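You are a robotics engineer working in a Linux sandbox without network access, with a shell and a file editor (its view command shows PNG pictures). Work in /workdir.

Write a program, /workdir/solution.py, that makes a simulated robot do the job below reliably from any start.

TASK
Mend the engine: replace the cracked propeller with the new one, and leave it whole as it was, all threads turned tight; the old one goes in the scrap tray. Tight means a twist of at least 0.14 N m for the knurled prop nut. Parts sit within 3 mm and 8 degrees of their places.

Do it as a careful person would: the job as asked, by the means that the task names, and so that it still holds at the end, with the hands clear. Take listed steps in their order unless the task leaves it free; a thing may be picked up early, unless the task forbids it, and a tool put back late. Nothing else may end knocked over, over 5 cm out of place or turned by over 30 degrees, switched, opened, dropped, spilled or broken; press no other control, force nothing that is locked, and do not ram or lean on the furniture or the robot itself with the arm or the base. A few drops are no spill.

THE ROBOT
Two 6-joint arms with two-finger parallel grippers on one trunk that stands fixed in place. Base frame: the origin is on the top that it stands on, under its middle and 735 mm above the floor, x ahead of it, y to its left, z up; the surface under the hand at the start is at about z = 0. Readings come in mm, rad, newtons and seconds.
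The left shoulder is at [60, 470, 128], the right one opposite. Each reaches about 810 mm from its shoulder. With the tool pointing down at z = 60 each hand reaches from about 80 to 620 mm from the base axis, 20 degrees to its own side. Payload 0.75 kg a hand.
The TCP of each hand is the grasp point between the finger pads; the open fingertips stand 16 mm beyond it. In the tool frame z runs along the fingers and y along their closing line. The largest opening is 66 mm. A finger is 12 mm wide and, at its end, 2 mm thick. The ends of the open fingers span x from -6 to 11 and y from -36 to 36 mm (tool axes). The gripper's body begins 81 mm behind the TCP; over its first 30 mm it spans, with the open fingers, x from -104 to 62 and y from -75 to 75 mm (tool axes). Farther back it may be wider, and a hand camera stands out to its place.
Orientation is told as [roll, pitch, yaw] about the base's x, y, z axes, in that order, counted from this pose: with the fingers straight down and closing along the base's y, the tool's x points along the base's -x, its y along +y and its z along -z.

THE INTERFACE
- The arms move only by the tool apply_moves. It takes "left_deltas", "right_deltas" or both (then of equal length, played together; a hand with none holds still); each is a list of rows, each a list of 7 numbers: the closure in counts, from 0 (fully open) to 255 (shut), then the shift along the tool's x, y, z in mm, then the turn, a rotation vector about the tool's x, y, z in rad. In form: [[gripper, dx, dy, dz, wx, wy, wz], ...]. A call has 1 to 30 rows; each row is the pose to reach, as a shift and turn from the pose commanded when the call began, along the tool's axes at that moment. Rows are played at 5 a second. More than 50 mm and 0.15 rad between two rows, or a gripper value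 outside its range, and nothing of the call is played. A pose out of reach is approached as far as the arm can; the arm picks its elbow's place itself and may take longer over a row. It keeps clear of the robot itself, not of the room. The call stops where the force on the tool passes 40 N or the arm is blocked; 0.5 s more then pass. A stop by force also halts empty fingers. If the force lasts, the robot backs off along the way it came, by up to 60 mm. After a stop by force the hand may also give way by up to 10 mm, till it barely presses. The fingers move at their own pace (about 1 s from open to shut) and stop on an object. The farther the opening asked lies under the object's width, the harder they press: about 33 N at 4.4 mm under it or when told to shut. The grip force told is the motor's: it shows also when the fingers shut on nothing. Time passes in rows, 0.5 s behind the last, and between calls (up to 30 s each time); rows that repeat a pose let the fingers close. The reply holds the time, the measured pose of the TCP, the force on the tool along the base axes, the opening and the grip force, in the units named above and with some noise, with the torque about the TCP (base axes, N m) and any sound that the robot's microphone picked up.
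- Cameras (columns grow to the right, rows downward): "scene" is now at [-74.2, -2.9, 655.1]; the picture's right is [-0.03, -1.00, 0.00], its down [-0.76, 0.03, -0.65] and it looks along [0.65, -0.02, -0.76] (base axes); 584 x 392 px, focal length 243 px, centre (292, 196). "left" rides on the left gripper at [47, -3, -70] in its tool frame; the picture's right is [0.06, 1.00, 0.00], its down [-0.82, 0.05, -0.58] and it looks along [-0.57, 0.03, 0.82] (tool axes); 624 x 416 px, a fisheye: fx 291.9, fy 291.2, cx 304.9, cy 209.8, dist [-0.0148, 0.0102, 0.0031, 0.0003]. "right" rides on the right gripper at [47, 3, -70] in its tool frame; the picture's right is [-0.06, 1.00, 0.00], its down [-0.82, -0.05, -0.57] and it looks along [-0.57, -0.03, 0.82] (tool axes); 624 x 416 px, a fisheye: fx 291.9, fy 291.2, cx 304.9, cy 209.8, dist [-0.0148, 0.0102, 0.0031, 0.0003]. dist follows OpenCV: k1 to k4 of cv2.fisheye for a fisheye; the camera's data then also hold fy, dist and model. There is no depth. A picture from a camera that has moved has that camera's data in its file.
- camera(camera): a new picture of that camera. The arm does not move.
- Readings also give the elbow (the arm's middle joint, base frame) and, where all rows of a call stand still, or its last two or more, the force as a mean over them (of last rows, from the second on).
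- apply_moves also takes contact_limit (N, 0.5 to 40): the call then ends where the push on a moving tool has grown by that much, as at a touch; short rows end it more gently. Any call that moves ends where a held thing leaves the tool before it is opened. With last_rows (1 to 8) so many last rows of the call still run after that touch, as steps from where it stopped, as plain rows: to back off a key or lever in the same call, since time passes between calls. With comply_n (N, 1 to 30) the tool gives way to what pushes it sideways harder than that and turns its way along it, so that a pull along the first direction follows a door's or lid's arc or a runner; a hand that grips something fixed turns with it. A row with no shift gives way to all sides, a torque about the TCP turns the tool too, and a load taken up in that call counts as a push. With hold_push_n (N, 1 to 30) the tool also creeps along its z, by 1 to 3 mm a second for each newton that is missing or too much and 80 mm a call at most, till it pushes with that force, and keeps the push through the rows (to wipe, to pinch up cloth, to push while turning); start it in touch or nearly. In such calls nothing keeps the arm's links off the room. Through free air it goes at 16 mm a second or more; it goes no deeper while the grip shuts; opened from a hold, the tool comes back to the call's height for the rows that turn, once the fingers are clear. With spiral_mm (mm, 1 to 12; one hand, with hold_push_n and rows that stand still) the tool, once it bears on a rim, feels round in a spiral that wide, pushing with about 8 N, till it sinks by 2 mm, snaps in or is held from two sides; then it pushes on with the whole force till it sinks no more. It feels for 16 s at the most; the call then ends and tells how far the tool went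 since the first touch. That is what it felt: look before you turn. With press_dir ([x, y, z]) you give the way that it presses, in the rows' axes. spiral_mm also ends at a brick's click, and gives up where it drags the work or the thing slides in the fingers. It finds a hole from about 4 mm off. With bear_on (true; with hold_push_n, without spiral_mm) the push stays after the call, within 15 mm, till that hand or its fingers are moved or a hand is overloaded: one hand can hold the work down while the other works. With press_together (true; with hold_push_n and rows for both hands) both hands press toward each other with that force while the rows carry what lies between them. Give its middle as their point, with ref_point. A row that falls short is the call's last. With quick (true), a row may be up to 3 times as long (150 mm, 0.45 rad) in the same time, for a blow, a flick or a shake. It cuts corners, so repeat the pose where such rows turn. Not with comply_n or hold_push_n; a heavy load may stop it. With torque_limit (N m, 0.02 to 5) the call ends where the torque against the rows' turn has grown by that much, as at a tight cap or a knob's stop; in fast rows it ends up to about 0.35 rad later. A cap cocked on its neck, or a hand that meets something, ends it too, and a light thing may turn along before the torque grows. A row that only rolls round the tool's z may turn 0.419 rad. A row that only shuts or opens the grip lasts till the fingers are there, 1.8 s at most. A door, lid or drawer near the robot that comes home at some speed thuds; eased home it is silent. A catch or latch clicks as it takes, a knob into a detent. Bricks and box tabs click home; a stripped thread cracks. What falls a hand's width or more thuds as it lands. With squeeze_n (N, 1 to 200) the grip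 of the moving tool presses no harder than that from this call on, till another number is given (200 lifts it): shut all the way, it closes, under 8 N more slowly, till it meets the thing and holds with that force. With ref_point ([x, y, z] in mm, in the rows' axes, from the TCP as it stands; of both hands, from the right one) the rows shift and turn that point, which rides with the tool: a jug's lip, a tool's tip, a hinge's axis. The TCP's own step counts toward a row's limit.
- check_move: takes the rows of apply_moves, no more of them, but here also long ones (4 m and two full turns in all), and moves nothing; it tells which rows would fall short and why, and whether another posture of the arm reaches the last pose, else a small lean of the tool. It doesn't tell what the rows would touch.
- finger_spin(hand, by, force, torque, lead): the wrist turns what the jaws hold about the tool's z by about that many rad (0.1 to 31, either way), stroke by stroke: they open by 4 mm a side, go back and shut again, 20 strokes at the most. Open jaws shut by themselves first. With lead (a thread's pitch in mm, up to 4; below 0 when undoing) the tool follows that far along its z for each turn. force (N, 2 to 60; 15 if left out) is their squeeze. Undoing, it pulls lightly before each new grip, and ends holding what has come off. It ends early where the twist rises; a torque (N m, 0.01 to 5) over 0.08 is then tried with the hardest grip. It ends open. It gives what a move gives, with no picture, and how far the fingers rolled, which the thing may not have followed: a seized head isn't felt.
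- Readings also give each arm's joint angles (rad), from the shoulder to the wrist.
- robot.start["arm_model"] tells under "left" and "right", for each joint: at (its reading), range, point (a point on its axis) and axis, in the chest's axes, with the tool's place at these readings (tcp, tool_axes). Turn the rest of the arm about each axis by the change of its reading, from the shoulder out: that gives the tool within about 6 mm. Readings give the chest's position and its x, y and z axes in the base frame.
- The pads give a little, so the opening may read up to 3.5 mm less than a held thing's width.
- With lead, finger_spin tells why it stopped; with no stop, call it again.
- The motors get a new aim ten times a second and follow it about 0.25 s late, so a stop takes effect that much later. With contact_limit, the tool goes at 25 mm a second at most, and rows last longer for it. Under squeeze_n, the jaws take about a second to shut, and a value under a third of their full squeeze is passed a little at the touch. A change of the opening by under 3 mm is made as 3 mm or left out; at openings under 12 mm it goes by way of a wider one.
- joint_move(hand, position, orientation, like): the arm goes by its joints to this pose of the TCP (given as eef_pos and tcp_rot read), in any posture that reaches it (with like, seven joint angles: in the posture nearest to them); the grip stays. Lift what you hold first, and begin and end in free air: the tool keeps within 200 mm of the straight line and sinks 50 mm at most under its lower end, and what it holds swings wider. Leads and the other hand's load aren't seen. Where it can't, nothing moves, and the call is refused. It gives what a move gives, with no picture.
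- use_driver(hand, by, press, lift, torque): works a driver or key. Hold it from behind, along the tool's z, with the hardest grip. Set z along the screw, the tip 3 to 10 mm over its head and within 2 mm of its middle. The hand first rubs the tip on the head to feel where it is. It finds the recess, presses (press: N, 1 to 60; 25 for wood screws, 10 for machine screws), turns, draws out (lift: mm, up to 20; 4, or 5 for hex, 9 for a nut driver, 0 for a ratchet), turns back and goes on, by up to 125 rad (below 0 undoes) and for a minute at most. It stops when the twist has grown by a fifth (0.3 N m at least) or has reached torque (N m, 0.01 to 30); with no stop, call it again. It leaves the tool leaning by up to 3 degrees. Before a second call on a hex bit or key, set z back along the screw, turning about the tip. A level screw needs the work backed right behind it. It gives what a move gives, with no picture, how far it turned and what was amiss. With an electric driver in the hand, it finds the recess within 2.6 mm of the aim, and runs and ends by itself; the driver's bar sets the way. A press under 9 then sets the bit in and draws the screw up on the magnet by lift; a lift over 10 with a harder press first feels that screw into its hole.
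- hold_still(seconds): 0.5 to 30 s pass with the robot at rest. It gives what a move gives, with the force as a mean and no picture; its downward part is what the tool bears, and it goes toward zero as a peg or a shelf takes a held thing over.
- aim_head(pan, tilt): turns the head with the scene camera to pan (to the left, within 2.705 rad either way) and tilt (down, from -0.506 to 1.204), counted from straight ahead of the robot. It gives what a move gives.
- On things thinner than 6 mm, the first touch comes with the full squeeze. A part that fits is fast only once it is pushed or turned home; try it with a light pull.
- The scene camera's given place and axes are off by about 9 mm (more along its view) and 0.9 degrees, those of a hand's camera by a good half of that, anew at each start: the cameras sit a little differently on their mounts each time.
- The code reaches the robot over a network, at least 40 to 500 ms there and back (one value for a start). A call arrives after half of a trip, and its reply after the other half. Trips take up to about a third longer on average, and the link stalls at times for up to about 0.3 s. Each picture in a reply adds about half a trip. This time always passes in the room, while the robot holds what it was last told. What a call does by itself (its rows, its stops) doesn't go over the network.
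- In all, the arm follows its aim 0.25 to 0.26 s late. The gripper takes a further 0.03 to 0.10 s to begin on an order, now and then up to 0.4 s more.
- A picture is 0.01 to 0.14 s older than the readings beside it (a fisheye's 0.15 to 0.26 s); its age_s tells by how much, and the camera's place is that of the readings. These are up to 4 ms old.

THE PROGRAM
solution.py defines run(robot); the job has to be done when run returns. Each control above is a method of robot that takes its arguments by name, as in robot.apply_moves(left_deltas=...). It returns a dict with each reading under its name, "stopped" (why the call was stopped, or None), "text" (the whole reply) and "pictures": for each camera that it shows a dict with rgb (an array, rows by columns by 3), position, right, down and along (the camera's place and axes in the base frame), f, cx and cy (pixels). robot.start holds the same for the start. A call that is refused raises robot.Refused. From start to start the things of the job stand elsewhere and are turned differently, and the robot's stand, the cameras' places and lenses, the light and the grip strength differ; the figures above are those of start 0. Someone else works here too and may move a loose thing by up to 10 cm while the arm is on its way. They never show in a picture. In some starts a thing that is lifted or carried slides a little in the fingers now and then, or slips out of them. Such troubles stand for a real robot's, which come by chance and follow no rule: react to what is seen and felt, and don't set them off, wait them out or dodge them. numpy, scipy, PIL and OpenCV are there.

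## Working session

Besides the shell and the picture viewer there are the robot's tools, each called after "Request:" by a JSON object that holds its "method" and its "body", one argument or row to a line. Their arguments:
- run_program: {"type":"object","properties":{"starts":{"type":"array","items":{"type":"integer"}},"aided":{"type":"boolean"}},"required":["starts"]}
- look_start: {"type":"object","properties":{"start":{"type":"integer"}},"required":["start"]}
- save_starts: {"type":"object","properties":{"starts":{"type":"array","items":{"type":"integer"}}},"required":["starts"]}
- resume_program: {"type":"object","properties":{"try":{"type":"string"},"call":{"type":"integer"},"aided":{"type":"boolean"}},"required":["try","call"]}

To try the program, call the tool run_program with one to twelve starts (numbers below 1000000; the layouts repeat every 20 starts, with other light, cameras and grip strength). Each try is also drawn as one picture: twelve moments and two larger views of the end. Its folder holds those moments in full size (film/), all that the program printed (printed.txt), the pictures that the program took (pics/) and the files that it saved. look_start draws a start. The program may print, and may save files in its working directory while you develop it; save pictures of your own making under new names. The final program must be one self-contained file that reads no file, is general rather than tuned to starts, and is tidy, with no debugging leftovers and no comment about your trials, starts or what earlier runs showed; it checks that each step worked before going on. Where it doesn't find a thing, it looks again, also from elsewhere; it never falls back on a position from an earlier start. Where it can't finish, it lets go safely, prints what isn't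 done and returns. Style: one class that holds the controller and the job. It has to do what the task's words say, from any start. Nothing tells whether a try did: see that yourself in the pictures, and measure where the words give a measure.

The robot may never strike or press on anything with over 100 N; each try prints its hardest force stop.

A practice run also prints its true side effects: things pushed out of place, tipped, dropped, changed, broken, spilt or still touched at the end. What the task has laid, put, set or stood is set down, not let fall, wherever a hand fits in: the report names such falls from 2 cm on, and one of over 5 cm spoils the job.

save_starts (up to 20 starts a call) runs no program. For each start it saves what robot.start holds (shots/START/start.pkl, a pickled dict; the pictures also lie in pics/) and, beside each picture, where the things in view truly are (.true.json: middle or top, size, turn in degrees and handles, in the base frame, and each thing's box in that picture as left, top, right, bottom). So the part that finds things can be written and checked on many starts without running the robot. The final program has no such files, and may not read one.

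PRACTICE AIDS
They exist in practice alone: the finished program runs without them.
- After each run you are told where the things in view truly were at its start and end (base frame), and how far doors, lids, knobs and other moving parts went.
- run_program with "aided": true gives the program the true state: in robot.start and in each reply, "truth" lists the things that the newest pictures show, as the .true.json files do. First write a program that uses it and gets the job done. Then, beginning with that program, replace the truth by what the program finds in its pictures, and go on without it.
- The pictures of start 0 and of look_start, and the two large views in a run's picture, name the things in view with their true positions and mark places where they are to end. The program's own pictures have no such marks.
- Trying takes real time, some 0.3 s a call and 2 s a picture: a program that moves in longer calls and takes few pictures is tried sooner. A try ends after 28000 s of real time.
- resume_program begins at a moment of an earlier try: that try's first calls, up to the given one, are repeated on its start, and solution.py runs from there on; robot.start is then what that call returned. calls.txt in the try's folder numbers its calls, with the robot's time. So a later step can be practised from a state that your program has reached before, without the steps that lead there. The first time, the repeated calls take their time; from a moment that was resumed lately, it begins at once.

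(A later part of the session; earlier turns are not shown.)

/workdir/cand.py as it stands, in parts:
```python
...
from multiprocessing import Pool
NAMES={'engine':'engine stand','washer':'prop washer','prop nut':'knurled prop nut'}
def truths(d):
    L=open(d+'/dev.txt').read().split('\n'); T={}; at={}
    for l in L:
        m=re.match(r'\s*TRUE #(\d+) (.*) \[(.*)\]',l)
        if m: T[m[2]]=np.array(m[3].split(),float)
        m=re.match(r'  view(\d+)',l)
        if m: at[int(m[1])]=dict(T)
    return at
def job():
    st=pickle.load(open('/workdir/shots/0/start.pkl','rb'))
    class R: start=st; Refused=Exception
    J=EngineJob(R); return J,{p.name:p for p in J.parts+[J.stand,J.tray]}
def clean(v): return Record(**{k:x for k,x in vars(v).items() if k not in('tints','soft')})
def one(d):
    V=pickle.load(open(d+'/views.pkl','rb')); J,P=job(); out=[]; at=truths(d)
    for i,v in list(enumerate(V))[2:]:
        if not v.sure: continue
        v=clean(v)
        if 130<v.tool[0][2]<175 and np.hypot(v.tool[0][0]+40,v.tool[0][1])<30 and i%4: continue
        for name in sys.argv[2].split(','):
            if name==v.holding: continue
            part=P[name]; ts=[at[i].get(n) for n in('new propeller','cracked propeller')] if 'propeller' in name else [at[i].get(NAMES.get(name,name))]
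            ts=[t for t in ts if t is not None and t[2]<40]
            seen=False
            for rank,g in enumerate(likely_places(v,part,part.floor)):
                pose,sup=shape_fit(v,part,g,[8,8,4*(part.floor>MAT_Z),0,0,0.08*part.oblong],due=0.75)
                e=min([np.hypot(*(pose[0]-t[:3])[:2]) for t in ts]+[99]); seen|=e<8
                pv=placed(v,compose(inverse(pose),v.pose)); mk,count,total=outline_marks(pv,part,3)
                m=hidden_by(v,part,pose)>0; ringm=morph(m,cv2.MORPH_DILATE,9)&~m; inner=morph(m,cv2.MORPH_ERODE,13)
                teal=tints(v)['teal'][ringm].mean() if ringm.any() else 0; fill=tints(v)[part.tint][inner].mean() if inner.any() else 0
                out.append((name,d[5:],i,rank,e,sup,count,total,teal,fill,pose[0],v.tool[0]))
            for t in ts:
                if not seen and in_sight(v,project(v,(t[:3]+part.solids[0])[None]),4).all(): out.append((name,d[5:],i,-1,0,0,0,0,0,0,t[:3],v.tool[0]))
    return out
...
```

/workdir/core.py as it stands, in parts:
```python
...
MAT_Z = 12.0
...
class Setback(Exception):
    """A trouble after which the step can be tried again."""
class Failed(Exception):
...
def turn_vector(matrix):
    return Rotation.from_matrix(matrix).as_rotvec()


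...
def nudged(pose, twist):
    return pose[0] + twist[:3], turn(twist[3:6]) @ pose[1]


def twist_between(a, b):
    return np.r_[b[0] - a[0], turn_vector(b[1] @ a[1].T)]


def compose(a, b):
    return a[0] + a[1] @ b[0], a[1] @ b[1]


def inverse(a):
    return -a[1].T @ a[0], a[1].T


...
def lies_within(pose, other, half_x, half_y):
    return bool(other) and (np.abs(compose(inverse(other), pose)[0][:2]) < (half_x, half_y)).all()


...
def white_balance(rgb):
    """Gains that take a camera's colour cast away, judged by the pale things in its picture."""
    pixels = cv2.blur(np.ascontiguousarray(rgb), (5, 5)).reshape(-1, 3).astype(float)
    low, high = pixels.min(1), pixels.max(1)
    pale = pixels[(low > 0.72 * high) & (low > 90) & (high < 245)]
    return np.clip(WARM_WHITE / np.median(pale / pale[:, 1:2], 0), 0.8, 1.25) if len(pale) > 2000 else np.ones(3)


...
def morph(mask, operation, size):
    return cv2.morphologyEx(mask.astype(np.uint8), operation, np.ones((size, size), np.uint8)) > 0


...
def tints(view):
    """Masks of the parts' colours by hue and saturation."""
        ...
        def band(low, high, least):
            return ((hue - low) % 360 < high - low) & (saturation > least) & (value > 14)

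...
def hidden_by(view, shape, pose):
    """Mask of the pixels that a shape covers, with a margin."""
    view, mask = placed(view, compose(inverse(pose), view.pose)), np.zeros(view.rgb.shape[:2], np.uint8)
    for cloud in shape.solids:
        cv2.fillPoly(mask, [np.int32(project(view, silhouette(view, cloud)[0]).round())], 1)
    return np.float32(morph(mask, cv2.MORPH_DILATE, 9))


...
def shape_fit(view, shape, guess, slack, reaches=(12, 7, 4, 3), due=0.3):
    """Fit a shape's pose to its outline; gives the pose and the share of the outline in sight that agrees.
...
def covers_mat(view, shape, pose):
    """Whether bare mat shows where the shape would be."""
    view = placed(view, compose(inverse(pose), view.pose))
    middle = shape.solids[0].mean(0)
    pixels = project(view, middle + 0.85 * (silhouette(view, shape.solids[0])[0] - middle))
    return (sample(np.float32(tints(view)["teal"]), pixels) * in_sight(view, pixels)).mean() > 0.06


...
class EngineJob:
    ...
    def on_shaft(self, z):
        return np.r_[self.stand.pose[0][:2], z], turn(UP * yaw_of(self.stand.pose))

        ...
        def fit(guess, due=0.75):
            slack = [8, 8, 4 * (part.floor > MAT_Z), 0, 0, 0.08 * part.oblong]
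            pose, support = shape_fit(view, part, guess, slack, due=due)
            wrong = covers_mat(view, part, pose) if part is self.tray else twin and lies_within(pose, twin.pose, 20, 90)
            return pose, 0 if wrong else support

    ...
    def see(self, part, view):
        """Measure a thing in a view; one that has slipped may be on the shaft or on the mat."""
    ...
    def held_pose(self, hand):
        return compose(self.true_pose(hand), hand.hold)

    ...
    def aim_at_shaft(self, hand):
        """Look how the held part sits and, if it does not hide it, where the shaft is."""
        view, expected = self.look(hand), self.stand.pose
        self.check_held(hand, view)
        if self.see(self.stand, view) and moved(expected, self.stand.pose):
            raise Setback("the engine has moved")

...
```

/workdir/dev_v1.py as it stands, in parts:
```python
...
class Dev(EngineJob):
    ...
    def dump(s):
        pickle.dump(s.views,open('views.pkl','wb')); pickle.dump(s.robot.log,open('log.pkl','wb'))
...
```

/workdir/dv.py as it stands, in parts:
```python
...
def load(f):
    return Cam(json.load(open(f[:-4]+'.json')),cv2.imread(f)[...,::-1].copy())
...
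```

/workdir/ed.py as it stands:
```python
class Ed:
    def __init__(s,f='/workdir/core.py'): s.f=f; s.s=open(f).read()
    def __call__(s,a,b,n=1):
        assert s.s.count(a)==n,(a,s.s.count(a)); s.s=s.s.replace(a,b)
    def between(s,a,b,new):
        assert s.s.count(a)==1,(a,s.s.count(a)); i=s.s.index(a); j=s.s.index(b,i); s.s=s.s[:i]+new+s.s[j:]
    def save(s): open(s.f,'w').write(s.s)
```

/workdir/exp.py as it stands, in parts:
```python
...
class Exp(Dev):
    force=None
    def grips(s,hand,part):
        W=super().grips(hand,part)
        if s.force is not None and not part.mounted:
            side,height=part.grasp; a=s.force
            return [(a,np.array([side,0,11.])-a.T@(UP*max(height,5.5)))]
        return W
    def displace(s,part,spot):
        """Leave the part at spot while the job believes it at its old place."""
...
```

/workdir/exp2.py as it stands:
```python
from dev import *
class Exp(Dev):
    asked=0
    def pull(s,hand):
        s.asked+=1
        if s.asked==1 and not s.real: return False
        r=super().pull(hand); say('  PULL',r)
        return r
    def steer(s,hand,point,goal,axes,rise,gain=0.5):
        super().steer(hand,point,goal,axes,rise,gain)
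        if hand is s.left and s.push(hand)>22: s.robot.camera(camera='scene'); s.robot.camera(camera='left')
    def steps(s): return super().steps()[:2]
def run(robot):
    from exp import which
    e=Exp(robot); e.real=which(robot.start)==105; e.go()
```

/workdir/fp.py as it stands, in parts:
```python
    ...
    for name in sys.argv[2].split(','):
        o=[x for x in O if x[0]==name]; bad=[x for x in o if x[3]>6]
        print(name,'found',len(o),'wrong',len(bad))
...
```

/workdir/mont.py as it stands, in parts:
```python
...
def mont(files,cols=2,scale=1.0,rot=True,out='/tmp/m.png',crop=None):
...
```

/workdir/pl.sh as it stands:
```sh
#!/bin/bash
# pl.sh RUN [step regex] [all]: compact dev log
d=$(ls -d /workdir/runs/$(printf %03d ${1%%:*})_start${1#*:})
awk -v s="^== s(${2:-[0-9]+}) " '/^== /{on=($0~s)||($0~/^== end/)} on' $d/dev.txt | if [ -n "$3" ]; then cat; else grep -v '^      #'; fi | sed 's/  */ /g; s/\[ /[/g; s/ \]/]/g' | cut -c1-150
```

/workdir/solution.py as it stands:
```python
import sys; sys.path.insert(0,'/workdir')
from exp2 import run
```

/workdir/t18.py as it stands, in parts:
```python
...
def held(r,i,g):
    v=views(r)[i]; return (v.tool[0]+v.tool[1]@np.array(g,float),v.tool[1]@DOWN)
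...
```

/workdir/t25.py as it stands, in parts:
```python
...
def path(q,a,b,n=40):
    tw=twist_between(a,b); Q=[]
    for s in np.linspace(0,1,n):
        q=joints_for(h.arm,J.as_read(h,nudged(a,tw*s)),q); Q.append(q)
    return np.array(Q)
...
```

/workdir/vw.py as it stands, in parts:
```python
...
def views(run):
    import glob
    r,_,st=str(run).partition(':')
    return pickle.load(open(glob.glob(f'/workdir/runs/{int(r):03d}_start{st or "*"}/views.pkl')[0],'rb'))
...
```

View /tmp/m.png

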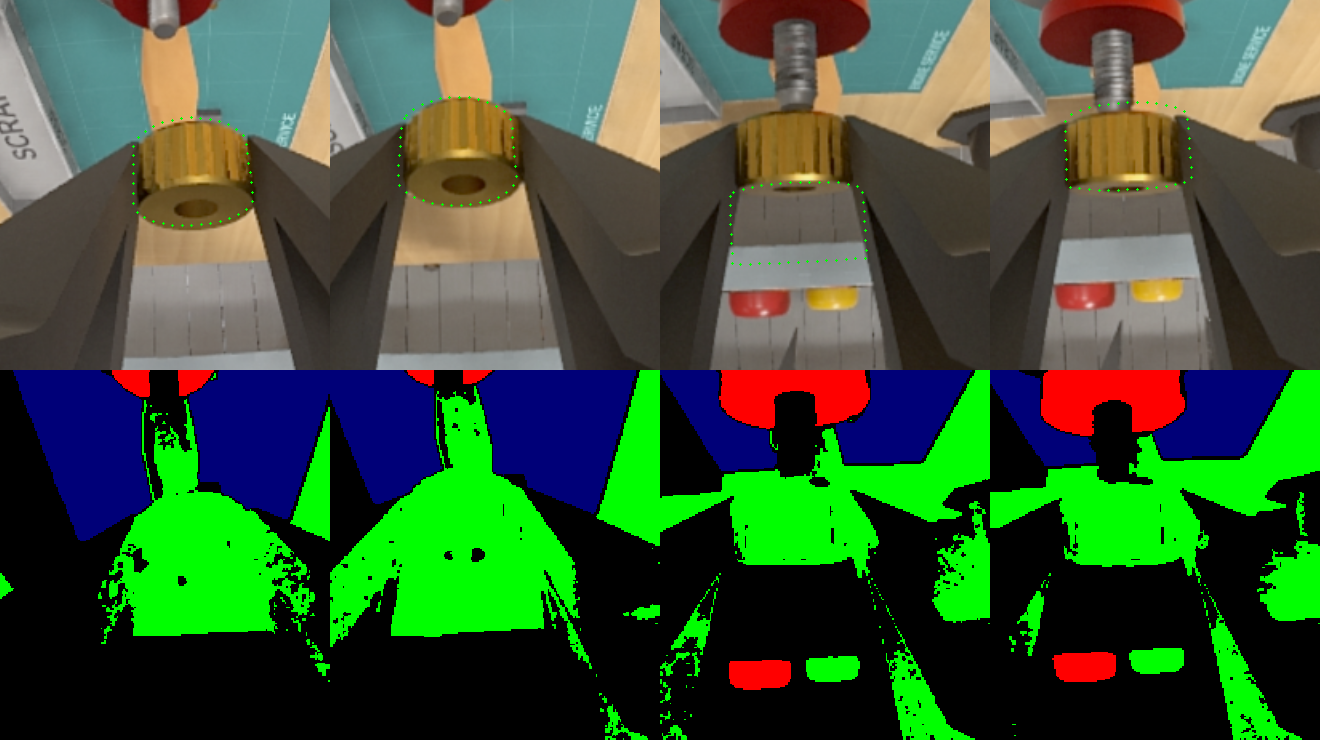

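```bash
cd /workdir && cat > t28.py <<'E'
from cand import *
J,P=job(); nut=P['prop nut']; A={k:[] for k in('held','loose','mounted','other')}
rng=np.random.default_rng(0)
for d in sorted(glob.glob('runs/028_*'))+sorted(glob.glob('runs/029_*'))[6:]:
    V=pickle.load(open(d+'/views.pkl','rb')); L=open(d+'/dev.txt').read().split('\n'); i=None; c=0
    for l in L:
        m=re.match(r'  view(\d+)',l)
        if m: i=int(m[1])
        m=re.match(r'   see prop nut True \[(.*?)\] y(\S+) ?(\| stand)?',l); h=re.match(r'   held \[.*?\] world \[(.*?)\]',l)
        if m: kind,pose=('mounted' if m[3] else 'loose'),(np.array(m[1].split(),float),np.eye(3))
        elif h and V[i].holding=='prop nut' and '028' in d: kind,pose='held',(np.array(h[1].split(),float),np.eye(3))
        else: continue
        c+=1
        if kind=='mounted' and c%3: continue
        v=clean(V[i]); tints(v); hsv=cv2.cvtColor(v.soft+1,cv2.COLOR_RGB2HSV); M=hidden_by(v,nut,pose)>0
        inner=morph(M,cv2.MORPH_ERODE,13); edge=inner&~morph(inner,cv2.MORPH_ERODE,9); out=morph(M,cv2.MORPH_DILATE,25)&~M
        if edge.sum()>20: A[kind].append(rng.choice(hsv[edge],300)); A['other'].append(rng.choice(hsv[out],300))
pickle.dump(A,open('/tmp/hsv.pkl','wb'))
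ims=[]
for k,a in A.items():
    a=np.vstack(a); H=np.histogram2d(a[:,1],(a[:,0]+10)%360,[np.linspace(0,1,51),np.arange(0,161,2)])[0]
    im=cv2.applyColorMap(np.uint8(255*np.log1p(H)/np.log1p(H.max())),cv2.COLORMAP_JET)[::-1]; im=cv2.resize(im,None,fx=8,fy=7,interpolation=0)
    for h in range(0,150,10): cv2.line(im,((h+10)*4,0),((h+10)*4,350),(255,255,255),1); cv2.putText(im,str(h),((h+10)*4,345),0,.35,(255,255,255))
    for s in range(1,10): cv2.line(im,(0,350-35*s),(640,350-35*s),(160,160,160),1); cv2.putText(im,str(s/10),(0,350-35*s),0,.35,(255,255,255))
    cv2.putText(im,k,(500,20),0,.7,(255,255,255),2); ims.append(im)
mont(ims,2)
E
python t28.py
```

```text
(no output)
```

View /tmp/m.png

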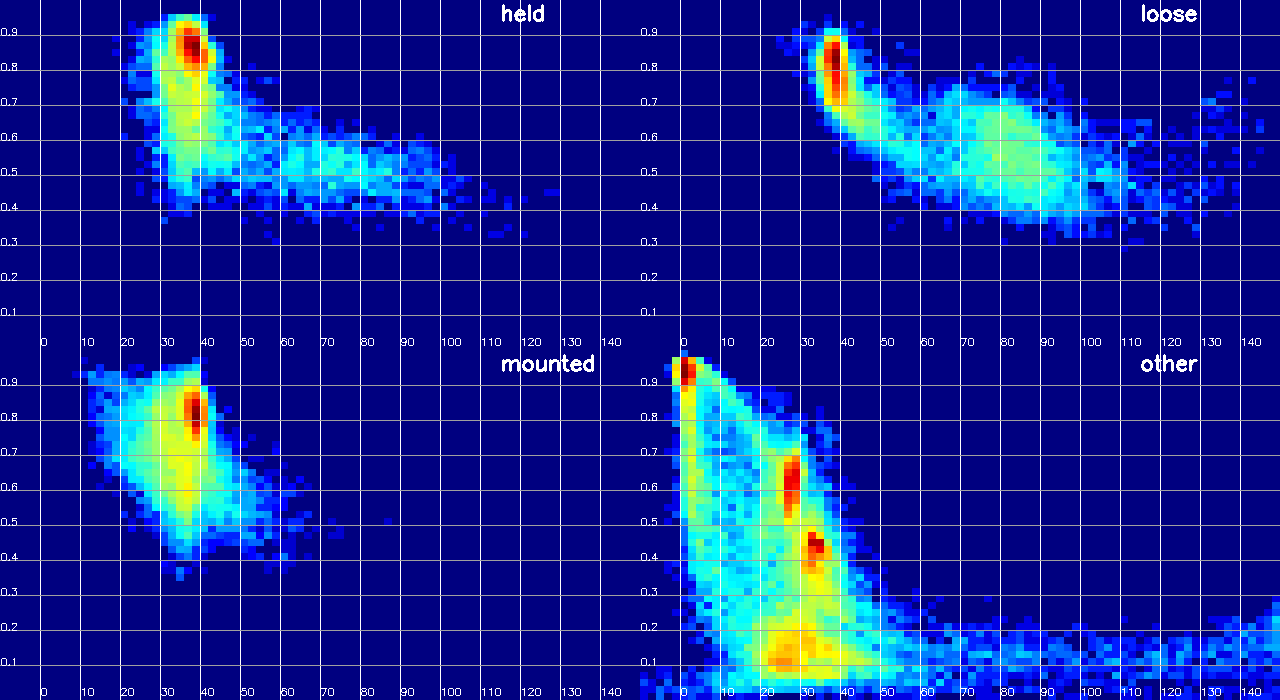

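```bash
cd /workdir && cp core.py /tmp/core_old.py && cat > /tmp/e.py <<'E'
import sys; sys.path.insert(0,'/workdir')
from ed import Ed
rep=Ed()
rep('''        view.tints = {"teal": teal, "red": band(-25, 14, 0.3), "orange": band(17, 58, 0.38),
                      "brass": band(30, 135, 0.36), "grey": ~teal & (saturation < 0.3)}''',
'''        brass = band(24, 135, np.interp(hue, (24, 33, 38, 48), (0.88, 0.6, 0.48, 0.36)))
        glare = band(40, 100, 0.08) & (value > 240)
        view.tints = {"teal": teal, "red": band(-25, 14, 0.3), "orange": band(17, 58, 0.38),
                      "brass": brass | glare, "grey": ~teal & (saturation < 0.3)}''')
rep.save()
E
python /tmp/e.py; cat > t29.py <<'E'
from cand import *
sys.path.insert(0,'/tmp'); import core_old
def one(d):
    J,P=job(); nut=P['prop nut']; out=[]
    V=pickle.load(open(d+'/views.pkl','rb')); L=open(d+'/dev.txt').read().split('\n'); i=None
    G=white_balance([v for v in V if v.hand=='right'][0].rgb) if d[5:8]<'028' else 1
    for l in L:
        m=re.match(r'  view(\d+)',l)
        if m: i=int(m[1])
        m=re.match(r'   see prop nut True \[(.*?)\] y(\S+) ?(\| stand)?',l); h=re.match(r'   held \[.*?\] world \[(.*?)\]',l)
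        if not(m or h and V[i].holding=='prop nut'): continue
        r=[]
        for C in (core_old,core):
            v=clean(V[i]); v.rgb=np.uint8(np.clip(v.rgb*G+.5,0,255)); v.hidden=None
            if m:
                kind='mounted' if m[3] else 'loose'; p=np.array(m[1].split(),float)
                f=C.shape_fit(v,nut,(p+([0,0,1] if m[3] else [2,-2,0]),np.eye(3)),[.6,.6,4,0,0,0] if m[3] else [8,8,0,0,0,0])
            else:
                kind='held'; near=Record(**{**vars(v),'pose':compose(inverse(v.tool),v.pose),'fingers':()})
                f=C.shape_fit(near,nut,v.hold,[6,1,6,.015,.06,0],(24,14,8,4,3))
            r.append(f)
        out.append((kind,d[5:],i,r[0][1],r[1][1],r[1][0][0]-r[0][0][0]))
    return out
if __name__=='__main__':
    with Pool(2) as p: O=sum(p.map(one,sorted(glob.glob('runs/02[489]_*'))),[])
    np.set_printoptions(precision=2)
    for k in('mounted','loose','held'):
        o=[x for x in O if x[0]==k]; print(k,len(o)); D=np.array([x[5] for x in o])
        for j in(3,4): print('  ',np.percentile([x[j] for x in o],[0,1,5,25,50,75]))
        print('   shift',np.median(D,0),np.percentile(np.abs(D),95,0))
        for x in sorted(o,key=lambda x:x[4])[:5]: print('     ',*x[1:3],np.array(x[3:5]),x[5])
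E
python t29.py
```

```text
mounted 808
   [0.47 0.52 0.58 0.66 0.76 0.84]
   [0.54 0.56 0.59 0.7  0.8  0.86]
   shift [-0.    0.03 -0.02] [0.27 0.68 1.32]
      028_start140 10 [0.54 0.54] [ 0.2  -0.09 -0.3 ]
      028_start136 8 [0.54 0.54] [ 0.02  0.05 -0.23]
      028_start140 9 [0.52 0.55] [-0.17  0.13  0.28]
      024_start21 59 [0.49 0.55] [-0.04 -0.03 -0.05]
      028_start122 8 [0.59 0.55] [-0.01  0.27 -0.57]
loose 179
   [0.62 0.67 0.73 0.87 0.92 0.95]
   [0.62 0.67 0.73 0.87 0.92 0.95]
   shift [0. 0. 0.] [0. 0. 0.]
      029_start100 29 [0.62 0.62] [0. 0. 0.]
      029_start101 29 [0.65 0.65] [-0.01 -0.   -0.  ]
      029_start120 28 [0.67 0.67] [0. 0. 0.]
      029_start100 25 [0.68 0.68] [0. 0. 0.]
      029_start112 43 [0.68 0.68] [0. 0. 0.]
held 206
   [0.   0.   0.33 0.59 0.66 0.71]
   [0.   0.   0.6  0.77 0.82 0.87]
   shift [-0.01  0.    0.01] [2.38 0.43 4.59]
      029_start101 31 [0. 0.] [0. 0. 0.]
      029_start101 46 [0. 0.] [0. 0. 0.]
      029_start102 59 [0. 0.] [0. 0. 0.]
      029_start120 30 [0.09 0.  ] [ 2.38  0.41 -0.59]
      029_start106 67 [0.42 0.52] [ 0.2  -0.09 -0.79]
```

```bash
cd /workdir && cat > t30.py <<'E'
from cand import *
def one(d):
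    J,P=job(); out=[]
    V=pickle.load(open(d+'/views.pkl','rb'))
    G={h:white_balance([v for v in V if v.hand==h][0].rgb) if d[5:8]<'028' else 1 for h in('left','right') if any(v.hand==h for v in V)}
    for i,v in enumerate(V):
        if not v.holding: continue
        v=clean(v); v.rgb=np.uint8(np.clip(v.rgb*G[v.hand]+.5,0,255)); v.hidden=None; part=P[v.holding]
        near=Record(**{**vars(v),'pose':compose(inverse(v.tool),v.pose),'fingers':()}); slack=[6,1,6,.015,.06,.03*part.oblong]; F=[]
        for tilt,(x,z) in product((0,.3,-.3),((0,0),(5,4),(-5,4),(5,-5),(-5,-5),(0,10))):
            f=shape_fit(near,part,nudged(v.hold,np.r_[x,-v.hold[0][1]*.5,z,0,tilt,0]),slack,(24,14,8,4,3))
            mid=np.r_[0,0,part.height/2 if part is not J.cone else 15]
            F.append((f[1],np.linalg.norm(f[0][0]+f[0][1]@mid-v.hold[0]-v.hold[1]@mid),np.degrees(twist_between(v.hold,f[0])[4])))
            if f[1]>.65 and not tilt: break
        out.append((v.holding,d[5:],i,np.array(F)))
    return out
if __name__=='__main__':
    with Pool(2) as p: O=sum(p.map(one,sorted(glob.glob('runs/02[489]_*'))),[])
    pickle.dump(O,open('/tmp/held.pkl','wb'))
E
time python t30.py; cat > t31.py <<'E'
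import pickle,numpy as np
np.set_printoptions(precision=2,suppress=True,linewidth=200)
O=pickle.load(open('/tmp/held.pkl','rb'))
for name in sorted({o[0] for o in O}):
    o=[x for x in O if x[0]==name]; print(name,len(o),'first',np.percentile([x[3][0,0] for x in o],[0,2,5,25,50,75]),'best',np.percentile([x[3][:,0].max() for x in o],[0,2,5,25,50]))
    for x in o:
        F=x[3]; b=F[F[:,0].argmax()]
        if b[0]<.45 or b[1]>4.5 or F[0,1]>4.5: print('    ',*x[1:3],F[0],b)
E
python t31.py | head -70
```

```text
cracked propeller 85 first [0.12 0.13 0.14 0.62 0.69 0.7 ] best [0.13 0.15 0.15 0.64 0.69]
     024_start23 28 [0.15 3.78 1.35] [ 0.35  2.06 -7.75]
     024_start23 29 [0.14 3.08 6.42] [  0.57   4.85 -21.38]
     024_start23 30 [0.16 3.84 4.85] [  0.16   1.88 -18.45]
     024_start23 31 [0.19 3.46 4.58] [  0.53   5.65 -24.38]
     024_start23 32 [0.15 3.92 2.63] [  0.16   2.22 -16.88]
     024_start23 33 [  0.43   3.88 -14.09] [  0.57   4.77 -21.89]
     024_start23 34 [0.15 3.92 1.3 ] [0.24 2.06 0.72]
     024_start23 35 [0.15 2.22 6.35] [ 0.16  2.56 20.17]
     024_start23 36 [0.15 3.35 1.33] [  0.15   2.63 -14.92]
     024_start23 37 [0.15 2.27 6.51] [0.15 2.74 0.63]
     024_start23 38 [0.13 3.56 0.76] [  0.15   2.66 -14.06]
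     024_start23 39 [0.13 2.74 7.77] [0.14 2.99 2.29]
     024_start23 40 [0.13 3.58 1.85] [  0.16   2.38 -15.92]
     024_start23 41 [0.14 2.7  6.55] [0.16 2.51 6.3 ]
     024_start23 42 [0.12 3.08 2.15] [  0.21   1.54 -26.18]
     024_start23 43 [ 0.12  1.26 -5.7 ] [ 0.13  1.72 18.91]
new propeller 79 first [0.65 0.67 0.67 0.7  0.73 0.76] best [0.66 0.67 0.67 0.7  0.73]
prop nut 206 first [0.   0.54 0.6  0.77 0.83 0.88] best [0.56 0.62 0.66 0.77 0.83]
     029_start100 31 [ 0.73 20.19  6.24] [ 0.73 20.19  6.24]
     029_start101 31 [0.   0.47 0.  ] [  0.8   17.27 -15.69]
     029_start101 46 [0.   0.59 0.  ] [ 0.73 20.26  5.57]
     029_start101 47 [0.71 7.31 4.38] [0.71 7.31 4.38]
     029_start101 48 [0.74 8.31 2.74] [0.74 8.31 2.74]
     029_start101 49 [ 0.7   8.32 -2.46] [ 0.7   8.32 -2.46]
     029_start101 53 [ 0.58 10.83 -0.27] [ 0.64 11.33  0.44]
     029_start102 54 [ 0.83  6.7  -1.89] [ 0.83  6.7  -1.89]
     029_start102 59 [0.   0.37 0.  ] [ 0.56 19.55  4.63]
     029_start102 61 [ 0.74 14.23  0.36] [ 0.74 14.23  0.36]
     029_start120 30 [0.   0.43 0.  ] [  0.75  16.9  -19.31]
     029_start120 31 [ 0.66  5.07 -0.71] [ 0.66  5.07 -0.71]
spinner cone 207 first [0.37 0.38 0.39 0.49 0.58 0.67] best [0.39 0.4  0.41 0.51 0.6 ]
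     024_start17 63 [0.39 2.2  0.74] [0.44 3.24 4.25]
     024_start17 64 [ 0.39  1.86 -0.18] [ 0.41  1.91 -0.05]
     024_start17 65 [0.39 2.31 0.81] [0.42 2.63 2.17]
     024_start17 66 [0.39 2.52 1.64] [0.41 2.64 2.21]
     024_start17 70 [ 0.38  1.78 -0.2 ] [0.42 2.49 1.99]
     024_start17 71 [0.38 1.95 0.2 ] [0.4  2.56 2.47]
     024_start17 72 [0.38 2.07 0.26] [0.41 2.15 0.48]
     024_start17 73 [0.39 2.4  1.18] [ 0.4  1.7 -0.5]
     024_start17 77 [0.4  2.2  0.66] [0.45 3.12 4.25]
     024_start17 78 [0.4  2.16 0.64] [0.44 3.12 4.22]
     024_start17 79 [0.37 2.3  0.91] [0.39 2.08 0.4 ]
     024_start17 80 [0.4  2.21 0.67] [0.41 2.54 1.88]
     024_start17 84 [0.38 1.92 0.06] [0.42 2.39 1.25]
     024_start17 85 [ 0.4   1.86 -0.07] [0.42 3.19 4.31]
     024_start17 86 [0.39 2.17 0.64] [0.39 2.17 0.64]
     024_start17 87 [0.39 2.52 1.69] [0.41 2.66 2.25]
     024_start17 91 [0.37 1.93 0.19] [0.4  2.48 1.47]
     024_start17 92 [ 0.38  1.76 -0.22] [0.42 2.44 1.41]
     024_start17 93 [0.41 2.41 1.04] [0.41 2.41 1.06]
     024_start17 94 [0.4  2.45 1.37] [0.41 2.64 2.14]
     024_start17 98 [0.42 2.04 0.25] [0.42 2.04 0.25]
     024_start17 99 [0.4  1.92 0.15] [ 0.41  2.9  -1.88]
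     024_start17 100 [0.42 2.08 0.49] [0.43 2.06 0.47]
     024_start19 62 [0.5  3.29 2.54] [ 0.56  4.6  -0.6 ]
     024_start21 78 [0.45 2.93 2.13] [0.52 5.14 2.51]
     028_start156 63 [0.5  3.99 2.36] [0.56 4.51 3.39]
     029_start109 66 [0.42 3.27 2.85] [0.44 3.76 4.53]
washer 106 first [0.57 0.57 0.61 0.68 0.74 0.79] best [0.59 0.63 0.65 0.69 0.74]
real	1m59.409s
user	3m44.617s
sys	0m2.335s
```

```bash
cd /workdir && cat > /tmp/e.py <<'E'
import sys; sys.path.insert(0,'/workdir')
from ed import Ed
rep=Ed()
rep('''def likely_places(view''','''def stands_alone(view, shape, pose):
    """Whether bare mat shows all round a shape."""
    covered = hidden_by(view, shape, pose) > 0
    around = morph(covered, cv2.MORPH_DILATE, 9) & ~covered
    return tints(view)["teal"][around].sum() > 0.85 * around.sum()


def likely_places(view''')
rep.between('''        def fit(guess, due=0.75):''','''    def see(self, part''','''        def fit(guess, due):
            slack = [8, 8, 4 * (part.floor > MAT_Z), 0, 0, 0.08 * part.oblong]
            pose, support = shape_fit(view, part, guess, slack, due=due)
            wrong = covers_mat(view, part, pose) if part is self.tray else twin and lies_within(pose, twin.pose, 20, 90)
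            return pose, 0 if wrong else support + 0.25 * stands_alone(view, part, pose)

        pose, score = fit(part.pose, 0.3) if part.pose else (None, 0)
        if score < 0.5:
            fits = (fit(guess, 0.75) for guess in likely_places(view, part, part.floor))
            pose, score = max(fits, key=lambda found: found[1], default=(None, 0))
            if score < 0.65:
                return False
        part.pose = pose
        return True

''')
rep('''            wrong = covers_mat(view, part, pose) if part is self.tray else twin and lies_within(pose, twin.pose, 20, 90)
            return pose, 0 if wrong else support + 0.25 * stands_alone(view, part, pose)
''','''            wrong = covers_mat(view, part, pose) if part is self.tray else twin and lies_within(pose, twin.pose, 20, 90)
            return pose, 0 if wrong else support + 0.25 * (support > 0.4 and stands_alone(view, part, pose))
''')
rep('''            self.aim_at_shaft(hand)
            z = self.held_pose(hand)[0][2]
            if z < part.seat + 2.5:
''','''            self.aim_at_shaft(hand)
            x, y, z = self.held_pose(hand)[0] - self.on_shaft(0)[0]
            if np.hypot(x, y) > 5:
                raise Setback("the %s is beside the shaft" % part.name)
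            if z < part.seat + 2.5:
''')
rep.save()
E
python /tmp/e.py; sed -i 's/bad=\[x for x in o if x\[3\]>6\]/bad=[x for x in o if x[3]>9]/' fp.py; time python fp.py 28,29 "prop nut,washer,spinner cone,new propeller,scrap tray" 3
```

```text
prop nut found 107 wrong 1
    029_start102 50 [  -0.7 -238.4   12. ] y-0.0 [  -9. -173.   12.  -57.    0.]
washer found 26 wrong 0
spinner cone found 190 wrong 0
new propeller found 78 wrong 0
scrap tray found 78 wrong 3
    029_start108 56 [ 97.5 203.2  12. ] y0.0 [ 87. 207.  12.   1.   0.]
    029_start108 71 [ 97.5 203.2  12. ] y0.1 [ 87. 207.  12.   1.   0.]
    029_start108 83 [ 97.4 203.3  12. ] y0.1 [ 87. 207.  12.   1.   0.]
real	3m47.594s
user	7m17.154s
sys	0m9.722s
```

```bash
cd /workdir && ./pl.sh 29:108 5 | grep -v 'lower\|view' | head -24; cat > t32.py <<'E'
from cand import *
J,P=job(); part=P['new propeller']; V=views('29:108'); ims=[]
for i in (35,36,37,38,62,84):
    v=clean(V[i]); out=[]
    for g in list(likely_places(v,part,20))[:2]:
        for slack,z in (([8,8,4,0,0,.08],20),([8,8,4,.04,.25,.08],20)):
            p,s=shape_fit(v,part,g,slack,due=.75); out.append('%.2f %s %s'%(s,p[0],np.degrees(turn_vector(p[1]))))
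    print(i,v.tool[0],*out,sep='\n    ') if i in(36,37,38,62) else 0
    ims.append(v.rgb[::-1,::-1,::-1])
mont(ims[1:3]+ims[4:],2,0.9)
E
python t32.py
```

```text
== s5 #349 put the new propeller on
 see new propeller True [70. -219.8 20.1] y0.0 
 see new propeller True [70.1 -219.8 20.] y0.0 
 TRUE #371 new propeller [73. -220. 23. 1. 1.]
 TRUE #372 new propeller [72. -221. 25. 1. 1.]
 TRUE #373 new propeller [72. -221. 28. 1. 1.]
 TRUE #374 new propeller [73. -220. 34. 1. 1.]
 DROP new propeller 35.34392022344561
 TRUE #375 new propeller [56. -221. 8. 6. 25.]
 SETBACK the new propeller slipped out of the fingers
== s5 #388 put the new propeller on
 see new propeller True [50.6 -224.5 17.1] y3.8 
 see new propeller False [50.6 -224.5 17.1] y3.8 
 see new propeller True [51.3 -221.9 13.4] y4.5 
 see new propeller False [51.3 -221.9 13.4] y4.5 
 see new propeller True [51.2 -221.2 12.4] y4.5 
 see new propeller False [51.2 -221.2 12.4] y4.5 
 see new propeller True [51.3 -220.8 11.6] y4.5 
 see new propeller False [51.3 -220.8 11.6] y4.5 
 see new propeller False [51.3 -220.8 11.6] y4.5 
 see new propeller True [47.8 -223. 22.5] y4.3 
 see new propeller False [47.8 -223. 22.5] y4.3 
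 see new propeller True [51. -223.2 15.7] y4.3 
 SETBACK cannot get over the new propeller
36
    [  49.9 -268.6  220.7]
    0.91 [ 90.6 201.8  17.9] [ 0.   0.  -0.2]
    0.89 [ 90.8 204.8  16.4] [1.  0.9 0.1]
    0.48 [  51.6 -221.6   13.2] [ 0.  -0.   4.7]
    0.95 [  54.  -221.8   18. ] [ -0.9 -26.2   5.1]
37
    [  55.1 -224.    94. ]
    0.15 [  59.9 -274.4   19.7] [-0.   0.   8.5]
    0.16 [  59.8 -274.6   21.1] [0.2 6.  8.8]
    0.37 [  52.2 -220.4   21.2] [ 0.  -0.   5.3]
    0.91 [  54.1 -221.5   17.9] [ -0.7 -26.4   5. ]
38
    [  52.5 -266.1  223.7]
    0.91 [ 90.5 202.   18.1] [ 0.  -0.  -0.3]
    0.89 [ 90.6 205.4  16.8] [ 0.8 -0.1 -0.2]
    0.46 [  51.5 -221.3   12.5] [ 0.  -0.   4.6]
    0.95 [  54.  -221.9   18.3] [ -0.9 -26.5   5.1]
62
    [  45.8 -224.   119.3]
    0.87 [ 91.4 209.   15.8] [ 0.   0.  -0.3]
    0.90 [ 91.3 209.8  15.6] [ 0.   1.6 -0.3]
    0.42 [  52.1 -223.9   16. ] [-0.  -0.   4.9]
    0.93 [  54.  -221.5   17.2] [ -0.8 -25.6   5.1]
```

View /tmp/m.png

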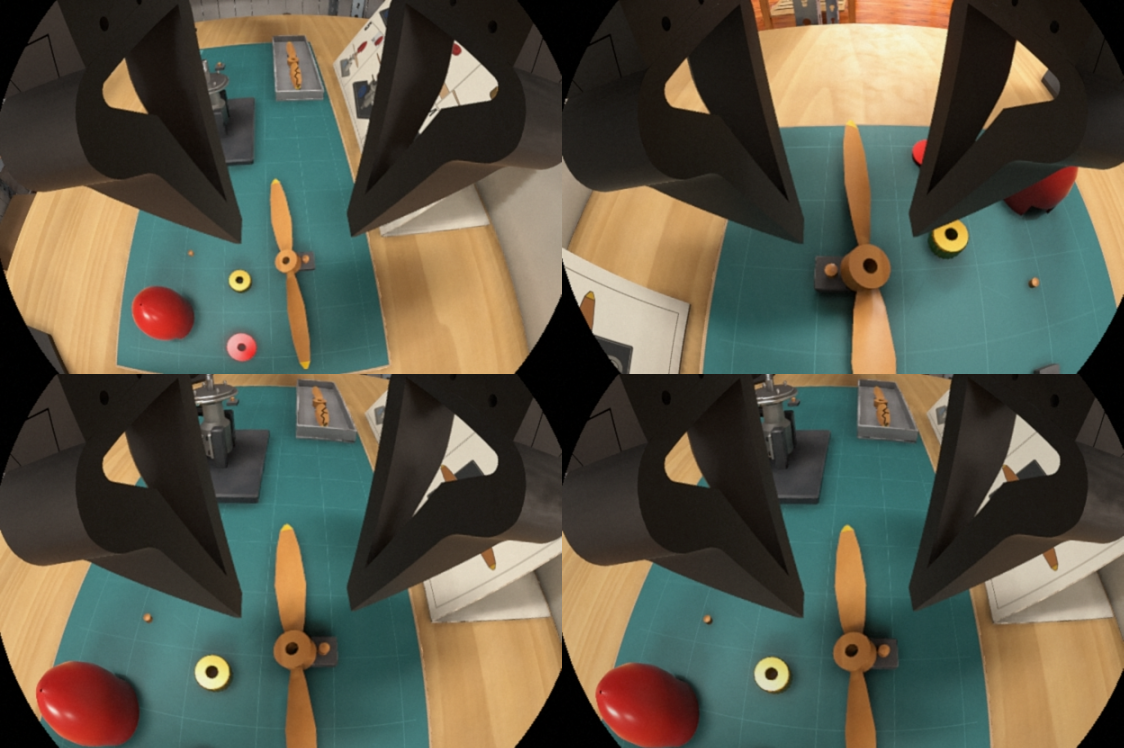

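```bash
cd /workdir; echo "import sys; sys.path.insert(0,'/workdir')
from exp import *
def run(robot): Exp(robot).go()" > solution.py; cp core.py core_v6.py
```

```text
(no output)
```

Request:
{"method": "run_program", "body": {
  "starts": [100,101,102,120,105,107],
  "aided": true
}}

```text
start 100: the program ran to its end; ended at 15 s after 9 calls; force stops 0; side effects: none; picture: runs/032_start100/film.png
truly, at the start (base frame, mm): engine stand middle [327.0, -10.0, 77.0], turned -89.0 degrees; new propeller middle [442.0, -229.0, 26.0], turned -89.0 degrees; spinner cone middle [329.0, -10.0, 140.0], turned -89.0 degrees; cracked propeller middle [329.0, -10.0, 115.0], turned -89.0 degrees; scrap tray top [457.0, 196.0, 16.0], turned -89.0 degrees; teal project board middle [369.0, -10.0, 14.0], turned -89.0 degrees; scrap tray middle [457.0, 196.0, 23.0], turned -89.0 degrees; engine leaflet middle [646.0, -109.0, 133.0], turned -90.0 degrees
truly, at the end (base frame, mm): engine stand middle [327.0, -10.0, 77.0], turned -89.0 degrees; new propeller middle [442.0, -229.0, 26.0], turned -89.0 degrees; spinner cone middle [329.0, -10.0, 140.0], turned -89.0 degrees; cracked propeller middle [329.0, -10.0, 115.0], turned -89.0 degrees; scrap tray top [457.0, 196.0, 16.0], turned -89.0 degrees; teal project board middle [369.0, -10.0, 14.0], turned -89.0 degrees; scrap tray middle [457.0, 196.0, 23.0], turned -89.0 degrees; engine leaflet middle [646.0, -109.0, 133.0], turned -90.0 degrees; drone prop middle [296.0, 709.0, 219.0], turned -7.0 degrees
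le "/workdir/core.py", line 1080, in take
    self.lower(hand, foot, part.pose[0], axes)
    ~~~~~~~~~~^^^^^^^^^^^^^^^^^^^^^^^^^^^^^^^^
  File "/workdir/dev.py", line 68, in lower
    r=super().lower(*a,**k); say('   lower',r,s.point_of(a[0],a[1]),'goal',a[2],'drag %.1f'%a[0].drag); return r
  File "/workdir/core.py", line 1008, in lower
    if self.push(hand) > (14 if room - sunk > 1.5 else 3 if ahead > 3 else 7):
       ~~~~~~~~~^^^^^^
  File "/workdir/core.py", line 985, in push
    return self.force(hand) - hand.drag
           ~~~~~~~~~~^^^^^^
TypeError: 'NoneType' object is not callable

start 101: the program ran to its end; ended at 18 s after 9 calls; force stops 0; side effects: none; picture: runs/032_start101/film.png
truly, at the start (base frame, mm): engine stand middle [328.0, -20.0, 77.0], turned -90.0 degrees; new propeller middle [440.0, -240.0, 26.0], turned -90.0 degrees; spinner cone middle [330.0, -20.0, 140.0], turned -90.0 degrees; cracked propeller middle [330.0, -20.0, 115.0], turned -90.0 degrees; scrap tray top [460.0, 185.0, 16.0], turned -90.0 degrees; teal project board middle [370.0, -20.0, 14.0], turned -90.0 degrees; scrap tray middle [460.0, 185.0, 23.0], turned -90.0 degrees; engine leaflet middle [641.0, -49.0, 133.0], turned -89.0 degrees
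truly, at the end (base frame, mm): engine stand middle [328.0, -20.0, 77.0], turned -90.0 degrees; new propeller middle [440.0, -240.0, 26.0], turned -90.0 degrees; spinner cone middle [330.0, -20.0, 140.0], turned -90.0 degrees; cracked propeller middle [330.0, -20.0, 115.0], turned -90.0 degrees; scrap tray top [460.0, 185.0, 16.0], turned -90.0 degrees; teal project board middle [370.0, -20.0, 14.0], turned -90.0 degrees; scrap tray middle [460.0, 185.0, 23.0], turned -90.0 degrees; engine leaflet middle [641.0, -49.0, 133.0], turned -89.0 degrees; drone prop middle [296.0, 709.0, 219.0], turned -7.0 degrees
le "/workdir/core.py", line 1080, in take
    self.lower(hand, foot, part.pose[0], axes)
    ~~~~~~~~~~^^^^^^^^^^^^^^^^^^^^^^^^^^^^^^^^
  File "/workdir/dev.py", line 68, in lower
    r=super().lower(*a,**k); say('   lower',r,s.point_of(a[0],a[1]),'goal',a[2],'drag %.1f'%a[0].drag); return r
  File "/workdir/core.py", line 1008, in lower
    if self.push(hand) > (14 if room - sunk > 1.5 else 3 if ahead > 3 else 7):
       ~~~~~~~~~^^^^^^
  File "/workdir/core.py", line 985, in push
    return self.force(hand) - hand.drag
           ~~~~~~~~~~^^^^^^
TypeError: 'NoneType' object is not callable

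start 102: the program ran to its end; ended at 16 s after 10 calls; force stops 0; side effects: none; picture: runs/032_start102/film.png
truly, at the start (base frame, mm): engine stand middle [328.0, -70.0, 77.0], turned -90.0 degrees; new propeller middle [440.0, -290.0, 26.0], turned -90.0 degrees; spinner cone middle [330.0, -70.0, 140.0], turned -90.0 degrees; cracked propeller middle [330.0, -70.0, 115.0], turned -90.0 degrees; scrap tray top [460.0, 135.0, 16.0], turned -90.0 degrees; teal project board middle [370.0, -70.0, 14.0], turned -90.0 degrees; scrap tray middle [460.0, 135.0, 23.0], turned -90.0 degrees; engine leaflet middle [644.0, -190.0, 133.0], turned -89.0 degrees
truly, at the end (base frame, mm): engine stand middle [328.0, -70.0, 77.0], turned -90.0 degrees; new propeller middle [440.0, -290.0, 26.0], turned -90.0 degrees; spinner cone middle [330.0, -70.0, 140.0], turned -90.0 degrees; cracked propeller middle [330.0, -70.0, 115.0], turned -90.0 degrees; scrap tray top [460.0, 135.0, 16.0], turned -90.0 degrees; teal project board middle [370.0, -70.0, 14.0], turned -90.0 degrees; scrap tray middle [460.0, 135.0, 23.0], turned -90.0 degrees; engine leaflet middle [644.0, -190.0, 133.0], turned -89.0 degrees
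le "/workdir/core.py", line 1080, in take
    self.lower(hand, foot, part.pose[0], axes)
    ~~~~~~~~~~^^^^^^^^^^^^^^^^^^^^^^^^^^^^^^^^
  File "/workdir/dev.py", line 68, in lower
    r=super().lower(*a,**k); say('   lower',r,s.point_of(a[0],a[1]),'goal',a[2],'drag %.1f'%a[0].drag); return r
  File "/workdir/core.py", line 1008, in lower
    if self.push(hand) > (14 if room - sunk > 1.5 else 3 if ahead > 3 else 7):
       ~~~~~~~~~^^^^^^
  File "/workdir/core.py", line 985, in push
    return self.force(hand) - hand.drag
           ~~~~~~~~~~^^^^^^
TypeError: 'NoneType' object is not callable

start 120: the program ran to its end; ended at 17 s after 10 calls; force stops 0; side effects: none; picture: runs/032_start120/film.png
truly, at the start (base frame, mm): engine stand middle [327.0, -10.0, 77.0], turned -89.0 degrees; new propeller middle [442.0, -229.0, 26.0], turned -89.0 degrees; spinner cone middle [329.0, -10.0, 140.0], turned -89.0 degrees; cracked propeller middle [329.0, -10.0, 115.0], turned -89.0 degrees; scrap tray top [457.0, 196.0, 16.0], turned -89.0 degrees; teal project board middle [369.0, -10.0, 14.0], turned -89.0 degrees; scrap tray middle [457.0, 196.0, 23.0], turned -89.0 degrees; engine leaflet middle [646.0, -109.0, 133.0], turned -90.0 degrees
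truly, at the end (base frame, mm): engine stand middle [327.0, -10.0, 77.0], turned -89.0 degrees; new propeller middle [442.0, -229.0, 26.0], turned -89.0 degrees; spinner cone middle [329.0, -10.0, 140.0], turned -89.0 degrees; cracked propeller middle [329.0, -10.0, 115.0], turned -89.0 degrees; scrap tray top [457.0, 196.0, 16.0], turned -89.0 degrees; teal project board middle [369.0, -10.0, 14.0], turned -89.0 degrees; scrap tray middle [457.0, 196.0, 23.0], turned -89.0 degrees; engine leaflet middle [646.0, -109.0, 133.0], turned -90.0 degrees; drone prop middle [296.0, 709.0, 219.0], turned -7.0 degrees
ore.py", line 1080, in take
    self.lower(hand, foot, part.pose[0], axes)
    ~~~~~~~~~~^^^^^^^^^^^^^^^^^^^^^^^^^^^^^^^^
  File "/workdir/dev.py", line 68, in lower
    r=super().lower(*a,**k); say('   lower',r,s.point_of(a[0],a[1]),'goal',a[2],'drag %.1f'%a[0].drag); return r
  File "/workdir/core.py", line 1003, in lower
    if sunk > max(0.6 * stride, 1) and self.push(hand) < 14:
                                       ~~~~~~~~~^^^^^^
  File "/workdir/core.py", line 985, in push
    return self.force(hand) - hand.drag
           ~~~~~~~~~~^^^^^^
TypeError: 'NoneType' object is not callable

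start 105: the program ran to its end; ended at 18 s after 9 calls; force stops 0; side effects: none; picture: runs/032_start105/film.png
truly, at the start (base frame, mm): engine stand middle [328.0, -20.0, 77.0], turned -90.0 degrees; new propeller middle [440.0, -240.0, 26.0], turned -90.0 degrees; spinner cone middle [330.0, -20.0, 140.0], turned -90.0 degrees; cracked propeller middle [330.0, -20.0, 115.0], turned -90.0 degrees; scrap tray top [460.0, 185.0, 16.0], turned -90.0 degrees; scrap tray middle [460.0, 185.0, 23.0], turned -90.0 degrees; teal project board middle [370.0, -20.0, 14.0], turned -90.0 degrees; engine leaflet middle [639.0, -38.0, 133.0], turned -91.0 degrees
truly, at the end (base frame, mm): engine stand middle [328.0, -20.0, 77.0], turned -90.0 degrees; new propeller middle [440.0, -240.0, 26.0], turned -90.0 degrees; spinner cone middle [330.0, -20.0, 140.0], turned -90.0 degrees; cracked propeller middle [330.0, -20.0, 115.0], turned -90.0 degrees; scrap tray top [460.0, 185.0, 16.0], turned -90.0 degrees; teal project board middle [370.0, -20.0, 14.0], turned -90.0 degrees; scrap tray middle [460.0, 185.0, 23.0], turned -90.0 degrees; engine leaflet middle [639.0, -38.0, 133.0], turned -91.0 degrees
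ore.py", line 1080, in take
    self.lower(hand, foot, part.pose[0], axes)
    ~~~~~~~~~~^^^^^^^^^^^^^^^^^^^^^^^^^^^^^^^^
  File "/workdir/dev.py", line 68, in lower
    r=super().lower(*a,**k); say('   lower',r,s.point_of(a[0],a[1]),'goal',a[2],'drag %.1f'%a[0].drag); return r
  File "/workdir/core.py", line 1003, in lower
    if sunk > max(0.6 * stride, 1) and self.push(hand) < 14:
                                       ~~~~~~~~~^^^^^^
  File "/workdir/core.py", line 985, in push
    return self.force(hand) - hand.drag
           ~~~~~~~~~~^^^^^^
TypeError: 'NoneType' object is not callable

start 107: the program ran to its end; ended at 19 s after 9 calls; force stops 0; side effects: none; picture: runs/032_start107/film.png
truly, at the start (base frame, mm): engine stand middle [328.0, -19.0, 77.0], turned -91.0 degrees; new propeller middle [437.0, -241.0, 26.0], turned -91.0 degrees; spinner cone middle [330.0, -19.0, 140.0], turned -91.0 degrees; cracked propeller middle [330.0, -19.0, 115.0], turned -91.0 degrees; scrap tray top [464.0, 184.0, 16.0], turned -91.0 degrees; scrap tray middle [464.0, 184.0, 23.0], turned -91.0 degrees; teal project board middle [370.0, -20.0, 14.0], turned -91.0 degrees; engine leaflet middle [643.0, -20.0, 133.0], turned -90.0 degrees
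truly, at the end (base frame, mm): engine stand middle [328.0, -19.0, 77.0], turned -91.0 degrees; new propeller middle [437.0, -241.0, 26.0], turned -91.0 degrees; spinner cone middle [330.0, -19.0, 140.0], turned -91.0 degrees; cracked propeller middle [330.0, -19.0, 115.0], turned -91.0 degrees; scrap tray top [464.0, 184.0, 16.0], turned -91.0 degrees; teal project board middle [370.0, -20.0, 14.0], turned -91.0 degrees; scrap tray middle [464.0, 184.0, 23.0], turned -91.0 degrees; engine leaflet middle [643.0, -20.0, 133.0], turned -90.0 degrees
le "/workdir/core.py", line 1080, in take
    self.lower(hand, foot, part.pose[0], axes)
    ~~~~~~~~~~^^^^^^^^^^^^^^^^^^^^^^^^^^^^^^^^
  File "/workdir/dev.py", line 68, in lower
    r=super().lower(*a,**k); say('   lower',r,s.point_of(a[0],a[1]),'goal',a[2],'drag %.1f'%a[0].drag); return r
  File "/workdir/core.py", line 1008, in lower
    if self.push(hand) > (14 if room - sunk > 1.5 else 3 if ahead > 3 else 7):
       ~~~~~~~~~^^^^^^
  File "/workdir/core.py", line 985, in push
    return self.force(hand) - hand.drag
           ~~~~~~~~~~^^^^^^
TypeError: 'NoneType' object is not callable
```

```bash
cd /workdir && sed -i 's/s\.force/s.forced/g; s/    force=None/    forced=None/' exp.py && grep -c forced exp.py
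```

```text
6
```

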